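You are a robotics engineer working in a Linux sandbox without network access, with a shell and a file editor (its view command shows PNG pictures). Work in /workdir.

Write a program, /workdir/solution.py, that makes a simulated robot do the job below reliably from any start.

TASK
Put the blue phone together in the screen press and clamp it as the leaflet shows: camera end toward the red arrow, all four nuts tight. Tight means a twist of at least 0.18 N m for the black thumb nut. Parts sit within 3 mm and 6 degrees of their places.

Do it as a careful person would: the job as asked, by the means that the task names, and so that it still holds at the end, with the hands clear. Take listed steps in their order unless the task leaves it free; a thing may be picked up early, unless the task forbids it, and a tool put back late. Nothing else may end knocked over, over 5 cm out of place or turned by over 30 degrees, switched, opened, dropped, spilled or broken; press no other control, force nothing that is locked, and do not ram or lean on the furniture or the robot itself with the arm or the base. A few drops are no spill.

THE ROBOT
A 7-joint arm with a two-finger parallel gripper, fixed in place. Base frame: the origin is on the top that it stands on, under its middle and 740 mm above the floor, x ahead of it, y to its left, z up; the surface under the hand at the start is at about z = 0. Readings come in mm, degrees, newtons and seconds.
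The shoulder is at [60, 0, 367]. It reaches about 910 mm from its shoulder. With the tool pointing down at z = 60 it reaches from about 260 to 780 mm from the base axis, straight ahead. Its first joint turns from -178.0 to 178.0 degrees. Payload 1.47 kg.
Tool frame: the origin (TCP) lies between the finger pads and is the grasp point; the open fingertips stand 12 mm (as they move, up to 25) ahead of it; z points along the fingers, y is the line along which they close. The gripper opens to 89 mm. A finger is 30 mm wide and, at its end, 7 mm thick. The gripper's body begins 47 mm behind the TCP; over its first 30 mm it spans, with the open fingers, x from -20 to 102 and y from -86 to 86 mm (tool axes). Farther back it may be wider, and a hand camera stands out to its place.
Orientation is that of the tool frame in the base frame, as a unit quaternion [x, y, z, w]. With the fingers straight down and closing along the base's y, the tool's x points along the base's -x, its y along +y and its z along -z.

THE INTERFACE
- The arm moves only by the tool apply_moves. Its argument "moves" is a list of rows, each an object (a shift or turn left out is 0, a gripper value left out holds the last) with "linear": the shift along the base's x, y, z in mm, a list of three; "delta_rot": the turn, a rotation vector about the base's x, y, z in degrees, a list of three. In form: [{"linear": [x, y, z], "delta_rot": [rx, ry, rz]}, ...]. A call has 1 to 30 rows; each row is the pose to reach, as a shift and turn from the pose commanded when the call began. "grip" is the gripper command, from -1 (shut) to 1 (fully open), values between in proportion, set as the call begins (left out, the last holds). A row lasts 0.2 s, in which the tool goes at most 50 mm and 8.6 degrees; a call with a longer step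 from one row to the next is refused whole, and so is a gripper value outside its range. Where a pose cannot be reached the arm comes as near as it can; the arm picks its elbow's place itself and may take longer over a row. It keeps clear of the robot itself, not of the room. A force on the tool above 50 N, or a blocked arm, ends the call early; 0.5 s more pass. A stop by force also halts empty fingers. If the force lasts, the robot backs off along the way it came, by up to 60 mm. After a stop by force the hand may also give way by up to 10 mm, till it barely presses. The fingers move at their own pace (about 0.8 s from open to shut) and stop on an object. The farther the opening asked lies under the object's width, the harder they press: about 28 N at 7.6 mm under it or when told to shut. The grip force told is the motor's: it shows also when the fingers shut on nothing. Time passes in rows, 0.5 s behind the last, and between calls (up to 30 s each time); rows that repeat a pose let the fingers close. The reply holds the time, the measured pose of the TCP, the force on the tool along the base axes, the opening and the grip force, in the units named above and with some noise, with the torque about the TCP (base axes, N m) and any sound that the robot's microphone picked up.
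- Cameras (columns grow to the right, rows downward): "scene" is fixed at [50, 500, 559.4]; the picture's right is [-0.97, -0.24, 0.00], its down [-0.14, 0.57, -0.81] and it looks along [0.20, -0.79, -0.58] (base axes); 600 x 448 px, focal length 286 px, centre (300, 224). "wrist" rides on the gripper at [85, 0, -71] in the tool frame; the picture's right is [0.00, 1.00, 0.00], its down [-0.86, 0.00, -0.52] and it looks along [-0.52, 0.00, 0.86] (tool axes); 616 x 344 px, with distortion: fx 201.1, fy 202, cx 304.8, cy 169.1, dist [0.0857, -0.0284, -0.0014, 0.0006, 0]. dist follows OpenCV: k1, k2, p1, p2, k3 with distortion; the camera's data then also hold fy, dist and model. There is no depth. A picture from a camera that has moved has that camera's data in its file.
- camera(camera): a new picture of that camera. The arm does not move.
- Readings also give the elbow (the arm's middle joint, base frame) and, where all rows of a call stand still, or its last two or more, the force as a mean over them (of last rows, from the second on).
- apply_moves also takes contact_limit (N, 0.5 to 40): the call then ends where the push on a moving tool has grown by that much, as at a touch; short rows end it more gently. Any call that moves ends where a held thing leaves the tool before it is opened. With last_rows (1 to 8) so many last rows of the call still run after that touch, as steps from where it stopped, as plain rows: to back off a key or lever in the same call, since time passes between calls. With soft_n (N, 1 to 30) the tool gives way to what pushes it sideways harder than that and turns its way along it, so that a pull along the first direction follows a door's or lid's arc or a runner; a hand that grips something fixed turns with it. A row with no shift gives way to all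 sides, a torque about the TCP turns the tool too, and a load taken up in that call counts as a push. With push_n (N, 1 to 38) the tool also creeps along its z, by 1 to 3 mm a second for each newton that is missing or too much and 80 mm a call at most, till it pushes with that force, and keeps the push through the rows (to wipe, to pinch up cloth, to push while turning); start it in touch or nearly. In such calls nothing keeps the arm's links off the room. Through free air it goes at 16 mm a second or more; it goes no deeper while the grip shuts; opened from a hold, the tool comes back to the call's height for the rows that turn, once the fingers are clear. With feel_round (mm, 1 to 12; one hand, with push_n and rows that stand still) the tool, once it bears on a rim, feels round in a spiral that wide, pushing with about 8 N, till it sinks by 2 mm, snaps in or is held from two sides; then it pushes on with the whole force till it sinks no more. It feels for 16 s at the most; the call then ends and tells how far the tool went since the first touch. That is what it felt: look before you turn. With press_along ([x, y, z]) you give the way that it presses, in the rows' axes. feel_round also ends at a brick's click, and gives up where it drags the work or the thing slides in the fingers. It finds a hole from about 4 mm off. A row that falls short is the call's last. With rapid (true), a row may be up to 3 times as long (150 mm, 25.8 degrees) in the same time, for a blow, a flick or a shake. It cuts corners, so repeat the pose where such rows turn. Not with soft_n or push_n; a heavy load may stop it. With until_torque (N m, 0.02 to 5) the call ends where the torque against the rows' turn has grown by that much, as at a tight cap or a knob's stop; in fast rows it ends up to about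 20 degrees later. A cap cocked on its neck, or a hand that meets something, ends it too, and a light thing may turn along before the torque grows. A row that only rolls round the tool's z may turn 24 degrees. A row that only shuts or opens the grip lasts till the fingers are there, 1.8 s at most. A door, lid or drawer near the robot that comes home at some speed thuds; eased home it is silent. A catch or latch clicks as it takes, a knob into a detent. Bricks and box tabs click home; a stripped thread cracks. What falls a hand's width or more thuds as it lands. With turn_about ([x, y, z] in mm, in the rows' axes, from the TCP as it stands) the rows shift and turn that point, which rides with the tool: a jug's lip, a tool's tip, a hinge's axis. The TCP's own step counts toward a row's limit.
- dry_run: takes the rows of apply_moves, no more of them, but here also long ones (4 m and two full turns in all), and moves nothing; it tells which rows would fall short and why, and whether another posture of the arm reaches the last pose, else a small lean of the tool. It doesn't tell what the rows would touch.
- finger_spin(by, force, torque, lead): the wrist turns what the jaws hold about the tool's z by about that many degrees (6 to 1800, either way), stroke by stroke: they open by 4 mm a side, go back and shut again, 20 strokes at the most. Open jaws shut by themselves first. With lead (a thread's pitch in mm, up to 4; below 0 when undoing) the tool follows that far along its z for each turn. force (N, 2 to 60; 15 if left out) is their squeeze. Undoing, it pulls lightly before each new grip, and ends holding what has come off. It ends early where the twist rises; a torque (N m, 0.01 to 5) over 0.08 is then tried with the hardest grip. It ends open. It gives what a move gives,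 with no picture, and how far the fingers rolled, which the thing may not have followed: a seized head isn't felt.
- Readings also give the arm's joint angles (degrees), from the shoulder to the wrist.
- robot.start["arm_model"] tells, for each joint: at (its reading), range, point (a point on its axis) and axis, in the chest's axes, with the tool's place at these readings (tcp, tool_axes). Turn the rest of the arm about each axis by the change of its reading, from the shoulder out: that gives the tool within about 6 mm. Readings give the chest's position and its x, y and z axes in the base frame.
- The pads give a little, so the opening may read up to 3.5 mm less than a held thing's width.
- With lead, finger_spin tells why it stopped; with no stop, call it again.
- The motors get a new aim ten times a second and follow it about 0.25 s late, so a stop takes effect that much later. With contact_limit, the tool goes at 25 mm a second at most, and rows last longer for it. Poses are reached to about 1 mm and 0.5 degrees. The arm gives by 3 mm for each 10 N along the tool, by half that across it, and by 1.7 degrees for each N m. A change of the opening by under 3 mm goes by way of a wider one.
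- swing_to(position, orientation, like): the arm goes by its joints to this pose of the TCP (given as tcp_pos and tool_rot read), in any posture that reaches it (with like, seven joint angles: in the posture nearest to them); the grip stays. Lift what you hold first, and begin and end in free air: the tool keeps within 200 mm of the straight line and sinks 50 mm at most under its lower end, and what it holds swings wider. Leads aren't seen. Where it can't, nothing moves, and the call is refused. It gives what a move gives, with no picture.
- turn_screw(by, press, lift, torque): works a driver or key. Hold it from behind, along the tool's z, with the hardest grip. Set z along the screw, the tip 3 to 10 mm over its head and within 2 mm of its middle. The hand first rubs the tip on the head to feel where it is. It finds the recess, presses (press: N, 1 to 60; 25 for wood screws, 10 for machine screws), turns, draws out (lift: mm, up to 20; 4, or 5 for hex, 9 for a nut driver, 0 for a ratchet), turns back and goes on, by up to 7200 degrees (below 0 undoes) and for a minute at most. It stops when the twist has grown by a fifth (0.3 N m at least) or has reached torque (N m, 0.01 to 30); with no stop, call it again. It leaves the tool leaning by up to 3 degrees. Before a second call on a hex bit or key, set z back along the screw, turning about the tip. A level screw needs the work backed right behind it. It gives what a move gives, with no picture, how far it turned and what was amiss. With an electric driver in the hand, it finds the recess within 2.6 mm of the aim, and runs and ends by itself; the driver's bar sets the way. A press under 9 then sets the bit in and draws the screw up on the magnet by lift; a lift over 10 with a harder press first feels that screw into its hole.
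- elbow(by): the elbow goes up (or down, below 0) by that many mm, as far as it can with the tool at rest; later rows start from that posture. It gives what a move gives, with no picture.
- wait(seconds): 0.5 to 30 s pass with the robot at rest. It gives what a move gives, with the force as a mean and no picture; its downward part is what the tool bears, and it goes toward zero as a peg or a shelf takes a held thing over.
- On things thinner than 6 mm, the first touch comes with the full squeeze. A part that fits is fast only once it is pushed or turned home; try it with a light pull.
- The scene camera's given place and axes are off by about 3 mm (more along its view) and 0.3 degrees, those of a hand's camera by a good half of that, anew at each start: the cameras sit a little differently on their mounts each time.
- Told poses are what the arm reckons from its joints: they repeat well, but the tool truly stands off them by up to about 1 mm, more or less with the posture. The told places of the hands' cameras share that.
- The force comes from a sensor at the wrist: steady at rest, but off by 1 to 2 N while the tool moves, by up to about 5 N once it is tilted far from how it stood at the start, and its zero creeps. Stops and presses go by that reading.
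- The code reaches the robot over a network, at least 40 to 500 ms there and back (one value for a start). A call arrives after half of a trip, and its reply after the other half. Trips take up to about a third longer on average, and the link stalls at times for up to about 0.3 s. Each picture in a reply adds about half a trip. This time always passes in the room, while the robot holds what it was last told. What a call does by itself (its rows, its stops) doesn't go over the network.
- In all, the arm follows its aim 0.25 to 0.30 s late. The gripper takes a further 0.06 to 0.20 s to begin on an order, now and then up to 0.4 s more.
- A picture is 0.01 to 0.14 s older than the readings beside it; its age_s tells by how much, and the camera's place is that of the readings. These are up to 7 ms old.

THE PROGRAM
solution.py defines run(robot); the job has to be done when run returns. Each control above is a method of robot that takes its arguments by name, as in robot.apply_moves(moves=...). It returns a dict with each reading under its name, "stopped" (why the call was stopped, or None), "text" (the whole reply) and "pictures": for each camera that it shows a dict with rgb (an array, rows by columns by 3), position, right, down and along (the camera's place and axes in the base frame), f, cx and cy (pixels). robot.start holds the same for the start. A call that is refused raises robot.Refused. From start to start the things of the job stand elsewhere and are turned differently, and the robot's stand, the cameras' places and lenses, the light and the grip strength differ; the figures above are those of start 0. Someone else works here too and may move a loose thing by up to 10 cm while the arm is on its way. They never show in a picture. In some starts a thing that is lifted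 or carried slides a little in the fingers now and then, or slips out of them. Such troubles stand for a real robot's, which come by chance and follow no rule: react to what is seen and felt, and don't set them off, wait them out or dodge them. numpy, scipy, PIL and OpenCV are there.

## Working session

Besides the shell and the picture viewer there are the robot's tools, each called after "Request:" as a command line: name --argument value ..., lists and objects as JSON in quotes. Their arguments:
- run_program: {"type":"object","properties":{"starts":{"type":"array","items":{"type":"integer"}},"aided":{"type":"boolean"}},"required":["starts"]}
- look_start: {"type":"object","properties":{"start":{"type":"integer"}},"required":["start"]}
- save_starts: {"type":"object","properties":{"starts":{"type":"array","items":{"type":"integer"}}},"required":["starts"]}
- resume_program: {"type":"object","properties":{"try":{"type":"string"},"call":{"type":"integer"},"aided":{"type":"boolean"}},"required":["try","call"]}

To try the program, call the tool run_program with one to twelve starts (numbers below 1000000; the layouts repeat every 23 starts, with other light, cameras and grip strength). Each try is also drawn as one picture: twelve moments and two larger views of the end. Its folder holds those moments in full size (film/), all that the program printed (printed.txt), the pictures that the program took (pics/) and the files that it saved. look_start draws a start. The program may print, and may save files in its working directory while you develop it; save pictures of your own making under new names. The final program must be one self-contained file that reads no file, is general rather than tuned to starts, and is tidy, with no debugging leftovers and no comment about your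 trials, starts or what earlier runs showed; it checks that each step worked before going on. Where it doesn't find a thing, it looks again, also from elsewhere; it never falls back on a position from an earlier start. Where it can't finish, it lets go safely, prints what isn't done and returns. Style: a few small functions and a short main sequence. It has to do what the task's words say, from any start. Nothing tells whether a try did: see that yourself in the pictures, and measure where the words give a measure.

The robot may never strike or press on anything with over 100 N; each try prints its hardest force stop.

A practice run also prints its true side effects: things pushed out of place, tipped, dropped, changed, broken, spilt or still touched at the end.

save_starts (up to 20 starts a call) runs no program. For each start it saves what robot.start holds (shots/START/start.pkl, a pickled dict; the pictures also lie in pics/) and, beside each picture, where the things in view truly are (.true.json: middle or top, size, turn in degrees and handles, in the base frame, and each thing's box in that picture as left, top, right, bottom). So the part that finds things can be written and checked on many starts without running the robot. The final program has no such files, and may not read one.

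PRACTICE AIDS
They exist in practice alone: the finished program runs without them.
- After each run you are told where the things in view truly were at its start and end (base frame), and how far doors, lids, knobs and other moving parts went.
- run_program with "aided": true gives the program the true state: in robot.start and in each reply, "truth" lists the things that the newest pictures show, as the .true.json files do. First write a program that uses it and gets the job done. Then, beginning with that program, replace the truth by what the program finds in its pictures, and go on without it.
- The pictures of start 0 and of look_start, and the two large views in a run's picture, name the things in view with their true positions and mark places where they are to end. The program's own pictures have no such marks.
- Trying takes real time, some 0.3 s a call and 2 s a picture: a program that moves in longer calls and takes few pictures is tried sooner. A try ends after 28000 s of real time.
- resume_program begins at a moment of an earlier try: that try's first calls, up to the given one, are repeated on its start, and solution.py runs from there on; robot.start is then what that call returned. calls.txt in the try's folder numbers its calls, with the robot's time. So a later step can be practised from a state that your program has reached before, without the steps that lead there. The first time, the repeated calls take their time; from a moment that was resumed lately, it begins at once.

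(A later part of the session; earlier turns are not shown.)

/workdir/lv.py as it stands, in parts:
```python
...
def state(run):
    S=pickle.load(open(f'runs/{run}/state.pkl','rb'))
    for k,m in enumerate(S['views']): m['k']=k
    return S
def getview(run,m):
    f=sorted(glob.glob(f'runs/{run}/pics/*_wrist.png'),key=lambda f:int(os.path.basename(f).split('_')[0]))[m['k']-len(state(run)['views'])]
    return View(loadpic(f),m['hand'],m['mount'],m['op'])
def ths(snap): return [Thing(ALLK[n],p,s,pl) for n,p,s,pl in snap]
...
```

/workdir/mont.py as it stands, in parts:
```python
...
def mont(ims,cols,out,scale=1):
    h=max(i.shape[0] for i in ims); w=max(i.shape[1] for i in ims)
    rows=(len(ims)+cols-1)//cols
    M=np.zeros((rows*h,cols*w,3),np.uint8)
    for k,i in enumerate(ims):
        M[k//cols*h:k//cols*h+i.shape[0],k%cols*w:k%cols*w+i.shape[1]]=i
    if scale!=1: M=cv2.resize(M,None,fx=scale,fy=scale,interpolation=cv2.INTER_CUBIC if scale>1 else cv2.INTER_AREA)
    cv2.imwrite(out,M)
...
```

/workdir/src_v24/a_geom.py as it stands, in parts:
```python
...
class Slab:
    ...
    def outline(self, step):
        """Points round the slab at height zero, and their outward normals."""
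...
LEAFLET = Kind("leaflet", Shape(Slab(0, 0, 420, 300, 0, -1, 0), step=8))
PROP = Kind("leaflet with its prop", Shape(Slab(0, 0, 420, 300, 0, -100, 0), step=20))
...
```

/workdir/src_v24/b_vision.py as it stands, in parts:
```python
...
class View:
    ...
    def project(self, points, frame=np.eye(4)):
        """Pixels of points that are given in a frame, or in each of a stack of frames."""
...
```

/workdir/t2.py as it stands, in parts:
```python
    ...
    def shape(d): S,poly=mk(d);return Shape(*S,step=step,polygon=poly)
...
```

View /workdir/runs/025_start118/film.png

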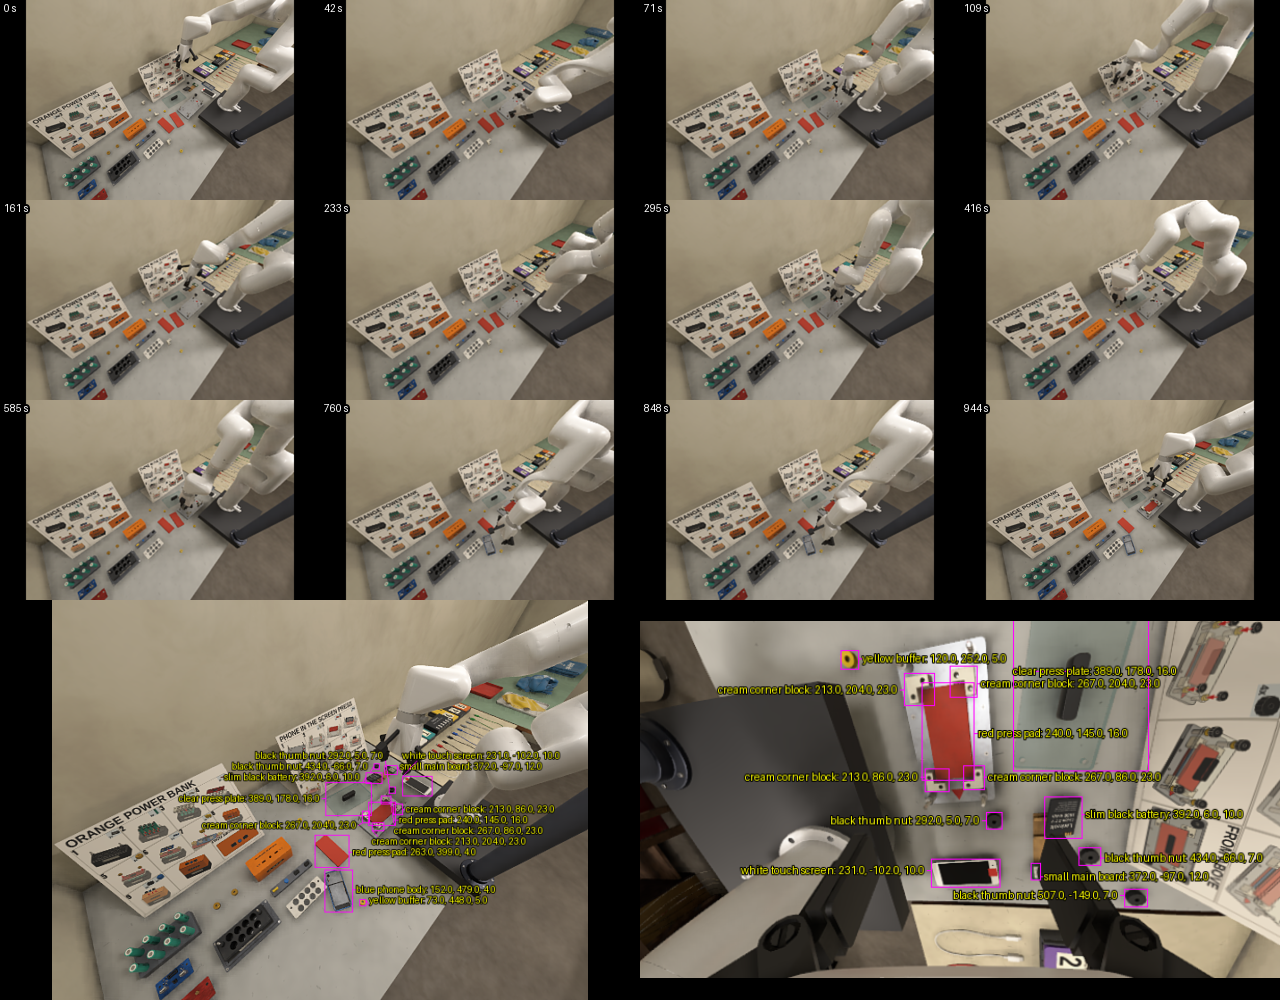

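```bash
cd /workdir && sed -n '155,183p' runs/025_start118/log.txt | cut -c1-260; grep -n "def fit_leaflet" -B22 -A22 src/b_vision.py; cat lv.py
```

```text
[141] > leaflet_shift  block(522.4,402.3,0.0 y-0.6 t0.0)s0.79 prop(419.5,573.6,129.8 y-87.1 t60.0)s0.00 
[141] > plan_grasp  block(522.4,402.3,0.0 y-0.6 t0.0)s0.79 None [press(239.3,145.1,-0.0 y-89.9 t0.0)s0.00 stand(0.0,0.0,0.0 y0.0 t0.0)s0.00 leaflets(626.3,134.6,0.0 y-86.9 t0.0)s0.00 prop(551.7,132.3,130.0 y-88.2 t60.2)s0.00] 
[141] < plan_grasp None block(522.4,402.3,0.0 y-0.6 t0.0)s0.79 cpu 0.3
[141] > plan_grasp  block(522.4,402.3,0.0 y-0.6 t0.0)s0.79 None [press(239.3,145.1,-0.0 y-89.9 t0.0)s0.00 stand(0.0,0.0,0.0 y0.0 t0.0)s0.00 leaflets(626.3,134.6,0.0 y-86.9 t0.0)s0.00 prop(551.7,132.3,130.0 y-88.2 t60.2)s0.00] 
[141] < plan_grasp None block(522.4,402.3,0.0 y-0.6 t0.0)s0.79 cpu 0.3
[141] > plan_grasp  block(522.4,402.3,0.0 y-0.6 t0.0)s0.79 None [press(239.3,145.1,-0.0 y-89.9 t0.0)s0.00 stand(0.0,0.0,0.0 y0.0 t0.0)s0.00 leaflets(626.3,134.6,0.0 y-86.9 t0.0)s0.00 prop(551.7,132.3,130.0 y-88.2 t60.2)s0.00] 
[141] < plan_grasp None block(522.4,402.3,0.0 y-0.6 t0.0)s0.79 cpu 0.3
[141] > plan_grasp  block(522.4,402.3,0.0 y-0.6 t0.0)s0.79 None [press(239.3,145.1,-0.0 y-89.9 t0.0)s0.00 stand(0.0,0.0,0.0 y0.0 t0.0)s0.00 leaflets(626.3,134.6,0.0 y-86.9 t0.0)s0.00 prop(551.7,132.3,130.0 y-88.2 t60.2)s0.00] 
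[141] < plan_grasp None block(522.4,402.3,0.0 y-0.6 t0.0)s0.79 cpu 0.3
[141] > plan_grasp  block(522.4,402.3,0.0 y-0.6 t0.0)s0.79 None [press(239.3,145.1,-0.0 y-89.9 t0.0)s0.00 stand(0.0,0.0,0.0 y0.0 t0.0)s0.00 leaflets(626.3,134.6,0.0 y-86.9 t0.0)s0.00 prop(551.7,132.3,130.0 y-88.2 t60.2)s0.00] 
[141] < plan_grasp {hand=(512.8,402.4,29.9 y179.4 t152.0) width=28 opening=40 direct=False cost=17.58} block(522.4,402.3,0.0 y-0.6 t0.0)s0.79 cpu 0.3
[141] < leaflet_shift -115.00 block(522.4,402.3,0.0 y-0.6 t0.0)s0.79 prop(419.5,573.6,129.8 y-87.1 t60.0)s0.00 cpu 1.4
[141] > slide_leaflet   prop(419.5,573.6,129.8 y-87.1 t60.0)s0.00 -115.00 
[142]     apply_moves 3 {'grip': -1.0} 321.2 [506.9, 289.1, 178.7] F [-0.4, 0.1, -0.2] op 0.0 18.5 j57 -44 33 el 629.0 
[144]     apply_moves 16 {} 325.7 [426.5, 326.8, 136.8] F [0.0, 0.5, -0.2] op 0.0 18.6 j57 -92 34 el 627.0 
[145]     apply_moves 30 {'contact_limit': 10} 332.6 [420.7, 444.5, 136.5] F [-0.1, 0.0, -0.3] op 0.0 18.7 j57 -81 27 el 588.1 
[146]     apply_moves 5 {'contact_limit': 10} 334.4 [420.1, 463.7, 136.1] F [-0.3, 0.2, -0.1] op 0.0 18.0 j57 -80 26 el 579.1 
[147]     apply_moves 3 {} 336.1 [420.5, 441.2, 136.1] F [0.2, 0.4, 0.0] op 0.0 18.7 j57 -81 28 el 589.1 
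[148]     apply_moves 4 {} 337.7 [386.2, 439.1, 184.8] F [0.0, -0.1, -0.1] op 0.0 19.0 j57 -73 24 el 618.9 
[150]     apply_moves 13 {} 342.0 [157.7, 654.6, 290.6] F [-0.3, -0.5, -0.7] op 0.0 19.2 j57 -36 17 el 568.9 
[151]     elbow 0 {'by': 200} 343.6 [158.6, 654.4, 290.7] F [-0.1, -0.1, -0.2] op 0.0 18.7 j57 -11 4 el 593.1 
[152]     apply_moves 3 {'grip': 1.0} 345.9 [158.7, 654.6, 290.9] F [-0.2, 0.1, -0.1] op 88.8 0.1 j57 -11 4 el 592.9 
[153]    look (166.4,721.1,379.4 y-6.6 t162.2)
[155]     apply_moves 11 {} 349.9 [362.6, 469.6, 290.4] F [-0.5, -0.1, -0.2] op 88.8 0.0 j57 -2 0 el 647.0 
[156]    look (398.0,525.4,379.6 y-32.5 t162.8)
[158]     apply_moves 11 {} 354.1 [278.4, 733.5, 280.6] F [-0.3, 0.2, -0.2] op 88.8 0.2 j57 -12 -1 el 508.0 
[159]    look (289.0,789.3,376.0 y-10.6 t168.5)
[159] < slide_leaflet None prop(402.0,722.4,129.6 y-89.6 t60.0)s0.00 cpu 1.5
[159] > inspect   block(522.4,402.3,0.0 y-0.6 t0.0)s0.79 
346-    _, _, stats, middles = cv2.connectedComponentsWithStats((view.maps["red"] > 0.3).astype("u1"))
347-    logs, line = np.log(view.rgb + 10), np.linspace(-1, 1, 25)
348-    for middle, area in zip(middles[1:], stats[1:, 4]):
349-        arrow, right, below = view.on_level(middle + [(0, 0), (1, 0), (0, 1)], 12)
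350-        if not 50 < area * norm(np.cross(right - arrow, below - arrow)) < 350 or norm(arrow) > 900:
351-            continue
352-        poses = pose(arrow, np.arange(0, 360, 1.5)[:, None] * [0, 0, 1]) @ at(-86, 0, -12)
353-
354-        def colours(x, y):
355-            points = np.stack(np.broadcast_arrays(x, y, 12), -1).reshape(-1, 3)
356-            return sample(logs, view.project(points, poses))
357-
358-        steps = [colours(90 * line, s * 53) - colours(90 * line, s * 59) for s in (1, -1)]
359-        steps += [colours(s * 99, 45 * line) - colours(s * 105, 45 * line) for s in (1, -1)]
360-        face = colours(np.linspace(-90, 65, 20)[:, None], np.linspace(-48, 48, 10))
361-        tint, light = face - face.mean(2, keepdims=True), face.mean(2)
362-        score = (ramp(norm(steps, axis=3), 0, 0.25).mean((0, 2))
363-                 - 8 * norm(tint - np.median(tint, 1)[:, None], axis=2).mean(1)
364-                 - 3 * abs(light[:, 10:] - light[:, :-10]).mean(1))
365-        yield score.max(), poses[score.argmax()]
366-
367-
368:def fit_leaflet(poses, views):
369-    """The exact pose near the likeliest of these: a leaflet is busy, with a sharp outline and a plain surround."""
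370-    rim, out = LEAFLET.shape.slabs[0].outline(24)
371-    total, count = 0, 30
372-    for view in views:
373-        face, edge, near, far = (view.project(ring, poses)
374-                                 for ring in (0.8 * rim, rim, rim + 7 * out, rim + 20 * out))
375-        shown = (sample(view.clear, edge) > 0.99) & (sample(view.clear, far) > 0.99)
376-        score = [sample(view.maps["edge"], ring) * shown for ring in (face, edge, near, far)]
377-        total, count = total + np.sum(score, 2).T @ [0.3, 1, -0.9, -0.4], count + shown.sum(1)
378-    leaflet = Thing(LEAFLET, poses[(total / count).argmax()])
379-    fit_edges(leaflet, views, [8, 8, 0.3, 0.1, 0.1, 1], windows=(4, 3, 2, 2))
380-    return leaflet.pose
381-
382-
383-def spot_leaflets(press, views):
384-    """The two leaflets that are propped up behind the press."""
385-    feet = np.array(list(product(range(-800, 400, 5), range(120, 400, 4), [0])))
386-    for _ in range(2):
387-        leaflet = Thing(PROP, fit_leaflet(press.pose @ pose(feet, (60, 0, 0)) @ at(y=150), views))
388-        yield leaflet
389-        feet = feet[abs(feet[:, 0] - press.local(leaflet.pose[:3, 3])[0]) > 440]
390-
"""lv.py RUN n1 n2 ... : overlays of logged views (after-state). options via env SC (scale), CROP=x,y,z,size"""
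from off import *
import sys
ALLK={k.name:k for k in (*PARTS,PRESS,PROP,WALL,STAND)}
@cache
def state(run):
    S=pickle.load(open(f'runs/{run}/state.pkl','rb'))
    for k,m in enumerate(S['views']): m['k']=k
    return S
def getview(run,m):
    f=sorted(glob.glob(f'runs/{run}/pics/*_wrist.png'),key=lambda f:int(os.path.basename(f).split('_')[0]))[m['k']-len(state(run)['views'])]
    return View(loadpic(f),m['hand'],m['mount'],m['op'])
def ths(snap): return [Thing(ALLK[n],p,s,pl) for n,p,s,pl in snap]
def show(run,m,sc=2,which='after',box=None):
    v=getview(run,m);T=ths(m[which]);P=[t for t in T if t.kind in PARTS or t.kind is PRESS]
    im=overlay(v,P,sc=sc,others=[t for t in T if t.kind is not PLATE])
    for t in P:
        u=v.project(t.pose[:3,3])*sc
        if abs(u).max()<5000: cv2.putText(im,'%s %d'%(t.kind.name.split()[-1][:3],t.sureness*100),(int(u[0])+12,int(u[1])-12),0,.45,(255,0,255),1)
    if box: im=im[int(box[1]*sc):int(box[3]*sc),int(box[0]*sc):int(box[2]*sc)].copy()
    cv2.putText(im,f'{run} {m["n"]}',(3,14),0,.5,(0,255,255),1)
    return im
def chart(run):
    S=state(run);im=cv2.cvtColor(cv2.resize(255-S['clutter'],None,fx=2,fy=2),8)
    for t in ths(S['views'][-1]['after']):
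        for p in carry(t.pose,t.kind.shape.rim): cv2.circle(im,tuple(((p-S['grid0'])[:2]/2).astype(int).tolist()),0,(0,0,255) if t.sureness<.6 else (0,160,0))
    return im[::-1]
if __name__=='__main__':
    run=sys.argv[1];S=state(run);sc=float(os.environ.get('SC',1.5));box=os.environ.get('BOX');box=box and eval(box)
    ims=[show(run,min(S['views'],key=lambda m:abs(m['n']-int(n))),sc,os.environ.get('W','before'),box) for n in sys.argv[2:]]
    mont(ims,min(len(ims),int(os.environ.get('C',2))),'tmp/a.png')
class FakeArm:
    def __init__(s,m): s.hand=s.aim=m['hand'];s.mount=m['mount'];s.opening=m['op'];s.load=None;s.hold=m['hold']
def restore(run,n=None,which='after'):
    S=state(run);m=S['views'][-1] if n is None else min(S['views'],key=lambda m:abs(m['n']-n));T=ths(m[which])
    b=Bench(T[0],[t for t in T if t.kind is PROP]);b.things=[t for t in T if t.kind in PARTS];b.press.placed=True
    if 'heights' in S: b.bare=S['bare'];b.heights=S['heights'].astype('f4')
    else:
        vs,k=survey_views(run);now=b.things;b.things=[t for t in ths([x for x in S['views'] if x['n']<=k][-1]['after']) if t.kind in PARTS];b.map_clutter(vs);b.things=now
    a=FakeArm(m)
    if m['load']: a.load=min((t for t in b.things if t.kind.name==m['load']),key=lambda t:norm((t.pose-a.hand)[:3,3]))
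    return a,b,m
def survey_views(run):
    import re
    s=open(f'runs/{run}/log.txt').read();a=int(re.search(r'\[(\d+)\] > survey',s)[1]);b=int(re.search(r'\[(\d+)\] < survey',s)[1])
    return [getview(run,m) for m in state(run)['views'] if a<m['n']<=b],b
```

```bash
cd /workdir && cat > lf.py <<'E'
from lv import *
run=sys.argv[1];S=state(run);ims=[]
A=[t for t in ths(S['views'][-1]['after']) if t.kind is PROP];B=[t for t in ths([m for m in S['views'] if m['before']][0]['before']) if t.kind is PROP]
for n in sys.argv[2:]:
    m=min(S['views'],key=lambda m:abs(m['n']-int(n)));v=getview(run,m);im=np.ascontiguousarray(v.rgb[...,::-1].astype('u1'))
    for T,c in((B,(0,0,255)),(A,(0,255,0))):
        for t in T:
            for p in v.project(LEAFLET.shape.slabs[0].outline(6)[0],t.pose):
                if abs(p).max()<2000: cv2.circle(im,(int(p[0]),int(p[1])),1,c)
    cv2.putText(im,str(m['n']),(3,14),0,.5,(0,255,255),1);ims.append(im)
mont(ims,2,'tmp/a.png')
E
python3 lf.py 025_start118 8 10 13 141 153 156
```

```text
(no output)
```

View /workdir/tmp/a.png

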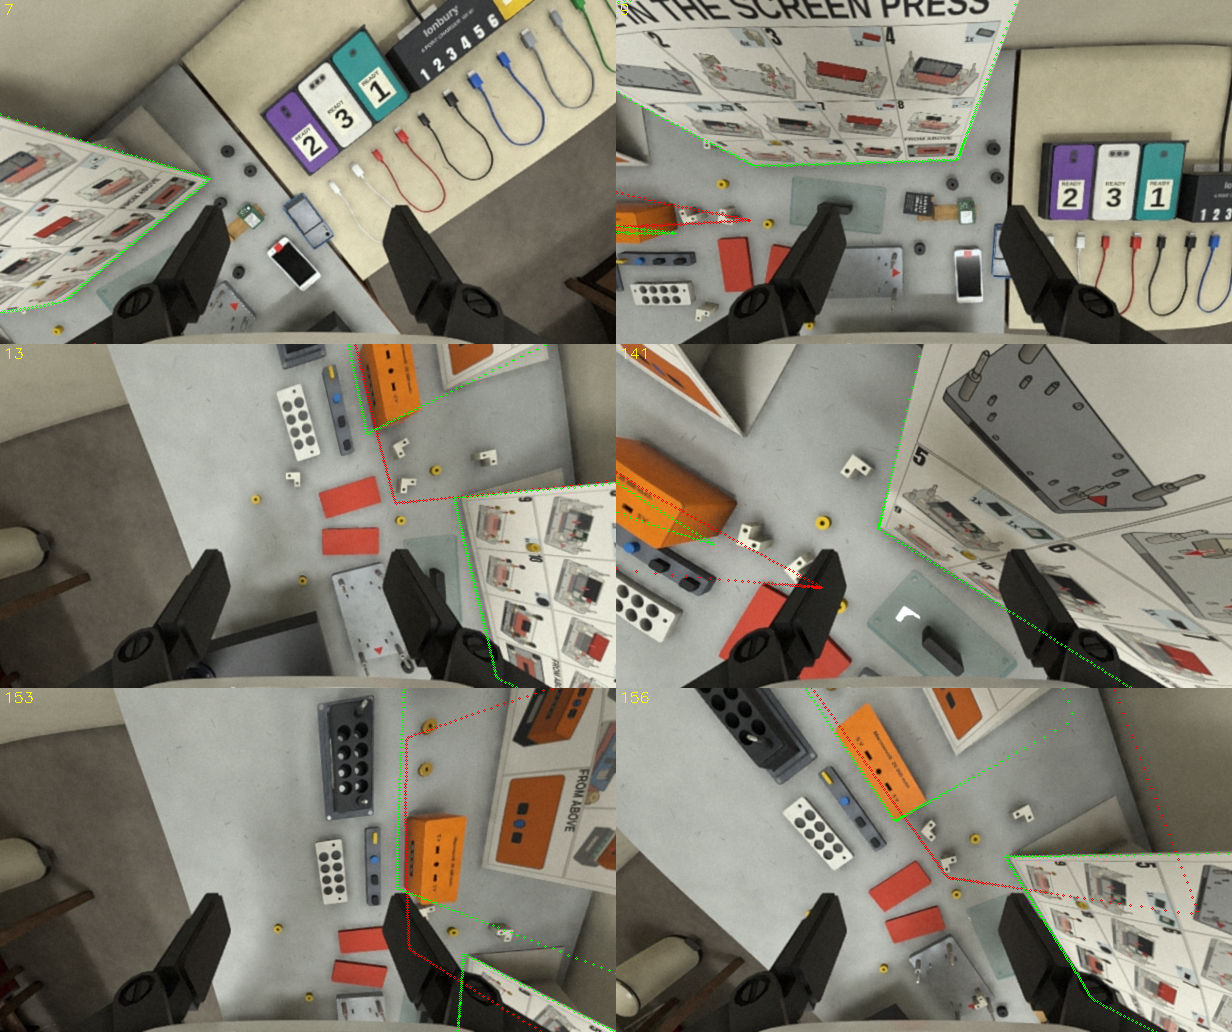

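```bash
cd /workdir && for d in runs/0{19,2}*; do s=${d##*start}; echo "$((s%23)) $d $(grep -m1 '] bench' $d/log.txt 2>/dev/null| cut -c1-150) $(grep -c '> slide_leaflet' $d/log.txt 2>/dev/null)"; done | sort -n | sed 's/runs\///; s/ t0.0)s0.00//; s/bench press//; s/ t[56][0-9.]*//g'
```

```text
0 020_start0 [13] (493.1,-152.2,-0.0 y-44.9 [('(-610.6,239.4,0.5 y-0.2)', np.float64(0.23)), ('(-0.2,249.2,1.2 y0.2)', np.float64 0
1 019_start1 [12] (190.9,-403.3,-0.0 y-90.1 [('(-609.1,233.4,-0.7 y0.3)', np.float64(0.19)), ('(36.0,214.7,-0.6 y-0.0)', np.float 0
1 024_start93 [13] (191.7,-403.9,0.0 y-90.2 ['(-611.7,229.7,-0.5 y0.4)', '(30.8,227.9,0.9 y0.7)'] 0
2 019_start2 [13] (193.3,-403.7,-0.0 y-90.3 [('(-1.5,246.5,1.2 y0.7)', np.float64(0.18)), ('(-614.3,226.8,-1.4 y-0.1)', np.float6 0
2 020_start2 [13] (193.6,-403.7,-0.0 y-90.2 [('(-612.4,229.0,0.1 y-0.0)', np.float64(0.18)), ('(-0.3,246.2,1.2 y0.6)', np.float64 0
2 022_start2 [13] (193.6,-403.7,-0.0 y-90.2 ['(-612.6,229.4,-0.0 y-0.0)', '(-0.6,246.3,1.2 y0.6)'] 2
2 024_start94 [13] (189.2,-405.1,0.0 y-90.2 ['(-610.4,234.6,-1.1 y0.1)', '(-0.6,247.1,1.6 y0.3)'] 0
2 025_start117 [11] (190.2,-404.6,0.0 y-90.2 ['(-610.6,235.8,2.4 y0.3)', '(-0.8,246.1,-0.1 y0.4)'] 2
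3 020_start3 [13] (236.3,144.9,-0.0 y-86.3 [('(33.6,237.3,-0.3 y-0.8)', np.float64(0.16)), ('(-653.8,351.9,-0.0 y-2.3)', np.float 0
3 023_start3 [13] (236.6,144.6,-0.0 y-86.6 ['(32.2,236.9,-0.2 y-0.4)', '(-654.8,349.2,0.1 y-2.8)'] 0
3 025_start118 [13] (238.3,143.0,-0.0 y-86.9 ['(25.9,237.8,-0.2 y-1.2)', '(-420.5,129.0,-0.1 y-0.1)'] 18
4 023_start4 [12] (418.4,-80.7,0.0 y-45.0 ['(15.8,229.8,0.9 y-0.2)', '(-605.5,235.6,0.4 y0.2)'] 0
4 024_start96 [13] (421.6,-80.8,0.0 y-45.0 ['(-610.6,237.0,0.2 y-0.3)', '(14.4,231.3,1.4 y-0.3)'] 0
4 025_start119 [14] (420.0,-79.7,0.0 y-44.6 ['(-605.4,240.1,0.2 y-0.4)', '(18.3,230.0,-0.2 y-0.8)'] 0
5 020_start5 [11] (491.7,-151.0,0.0 y-44.8 [('(-610.4,237.4,0.2 y-0.3)', np.float64(0.24)), ('(0.1,247.6,1.2 y0.2)', np.float64(0 0
5 022_start5 [11] (492.1,-151.3,0.0 y-44.8 ['(0.1,248.3,1.5 y0.4)', '(-610.9,237.2,0.2 y-0.1)'] 0
5 024_start97 [13] (491.9,-152.2,0.0 y-44.9 ['(0.7,248.0,1.3 y0.7)', '(-610.3,237.9,0.5 y-0.1)'] 0
5 025_start120 [15] (491.4,-151.9,-0.0 y-45.0 ['(0.4,247.3,1.0 y0.2)', '(-608.8,236.6,0.5 y-0.1)'] 0
6 023_start6 [11] (491.5,-152.5,-0.0 y-44.9 ['(0.3,248.8,2.1 y0.4)', '(-609.8,238.3,0.1 y-0.1)'] 0
7 020_start7 [13] (419.9,-80.9,0.0 y-45.1 [('(-607.2,236.9,0.2 y-0.1)', np.float64(0.21)), ('(0.7,248.1,0.9 y0.6)', np.float64(0. 0
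7 021_start7  
7 022_start7 [13] (420.9,-81.3,0.0 y-44.8 ['(-614.8,239.8,0.2 y0.1)', '(1.0,246.4,0.3 y0.8)'] 2
7 024_start99 [11] (421.1,-79.7,0.0 y-44.9 ['(-610.0,237.3,0.4 y-0.5)', '(-0.2,247.6,0.9 y0.5)'] 2
8 023_start8 [12] (420.5,-80.8,0.0 y-44.7 ['(1.4,248.0,1.8 y0.3)', '(-608.1,238.6,0.6 y-0.3)'] 0
8 024_start100 [13] (423.4,-80.9,-0.0 y-45.4 ['(-3.5,245.8,0.3 y0.1)', '(-612.9,233.6,0.2 y0.2)'] 0
8 025_start123 [11] (420.7,-80.3,0.0 y-44.7 ['(-606.8,239.6,0.6 y-0.8)', '(3.0,246.3,0.5 y0.3)'] 0
9 023_start9 [11] (188.2,-404.4,0.0 y-90.0 ['(1.5,244.4,0.8 y0.6)', '(-608.3,235.8,1.0 y-0.3)'] 2
10 023_start10 [11] (421.7,-81.3,0.0 y-44.4 ['(1.8,249.7,1.9 y0.0)', '(-608.5,244.0,0.3 y-1.0)'] 0
10 024_start102 [13] (420.0,-80.9,-0.0 y-45.2 ['(-0.7,246.8,1.5 y0.1)', '(-608.7,234.7,0.3 y0.3)'] 0
11 020_start11 [11] (240.8,-355.6,-0.0 y-89.6 [('(0.2,248.6,0.9 y-0.1)', np.float64(0.3)), ('(-610.3,240.5,1.1 y-0.2)', np.float64( 0
11 022_start11 [11] (240.9,-355.7,-0.0 y-89.6 ['(0.3,248.6,0.9 y-0.2)', '(-610.1,240.9,1.1 y-0.2)'] 2
11 025_start126 [15] (238.7,-353.0,0.0 y-89.6 ['(-606.1,238.4,0.4 y-0.5)', '(2.0,246.6,0.1 y0.4)'] 2
12 023_start12 [11] (456.7,-117.6,-0.0 y-44.1 ['(-606.9,246.7,0.2 y-0.7)', '(3.1,248.8,-0.6 y-0.6)'] 0
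12 024_start104 [13] (455.9,-116.8,0.0 y-44.9 ['(0.5,248.0,0.8 y0.2)', '(-609.8,238.0,0.4 y-0.0)'] 0
13 023_start13 [13] (420.1,-151.7,0.0 y-45.4 ['(-610.1,232.0,-0.3 y0.0)', '(9.2,236.5,-0.4 y1.7)'] 0
14 023_start14 [16] (420.3,-80.9,0.0 y-45.1 ['(1.3,238.1,-0.3 y0.1)', '(-480.0,387.4,-0.0 y0.3)'] 0
14 025_start14 [16] (420.1,-80.7,0.0 y-45.0 ['(1.6,237.9,-0.3 y0.1)', '(-480.3,388.2,-0.0 y0.2)'] 0
15 023_start15 [12] (456.0,239.1,0.0 y-0.0 ['(0.2,241.1,-0.6 y-0.1)', '(-610.9,238.7,0.5 y0.0)'] 0
16 023_start16 [13] (492.1,-152.3,-0.0 y-45.1 ['(-0.4,248.0,1.6 y-0.0)', '(-610.7,237.6,0.3 y0.2)'] 0
17 023_start17 [13] (191.7,-406.2,-0.0 y-90.3 ['(-2.0,247.2,0.7 y0.6)', '(-646.9,233.8,-0.3 y-0.2)'] 2
18 025_start18 [14] (456.6,-115.8,-0.0 y-45.3 ['(-609.8,232.2,0.3 y0.4)', '(-0.8,246.1,1.4 y0.3)'] 2
```

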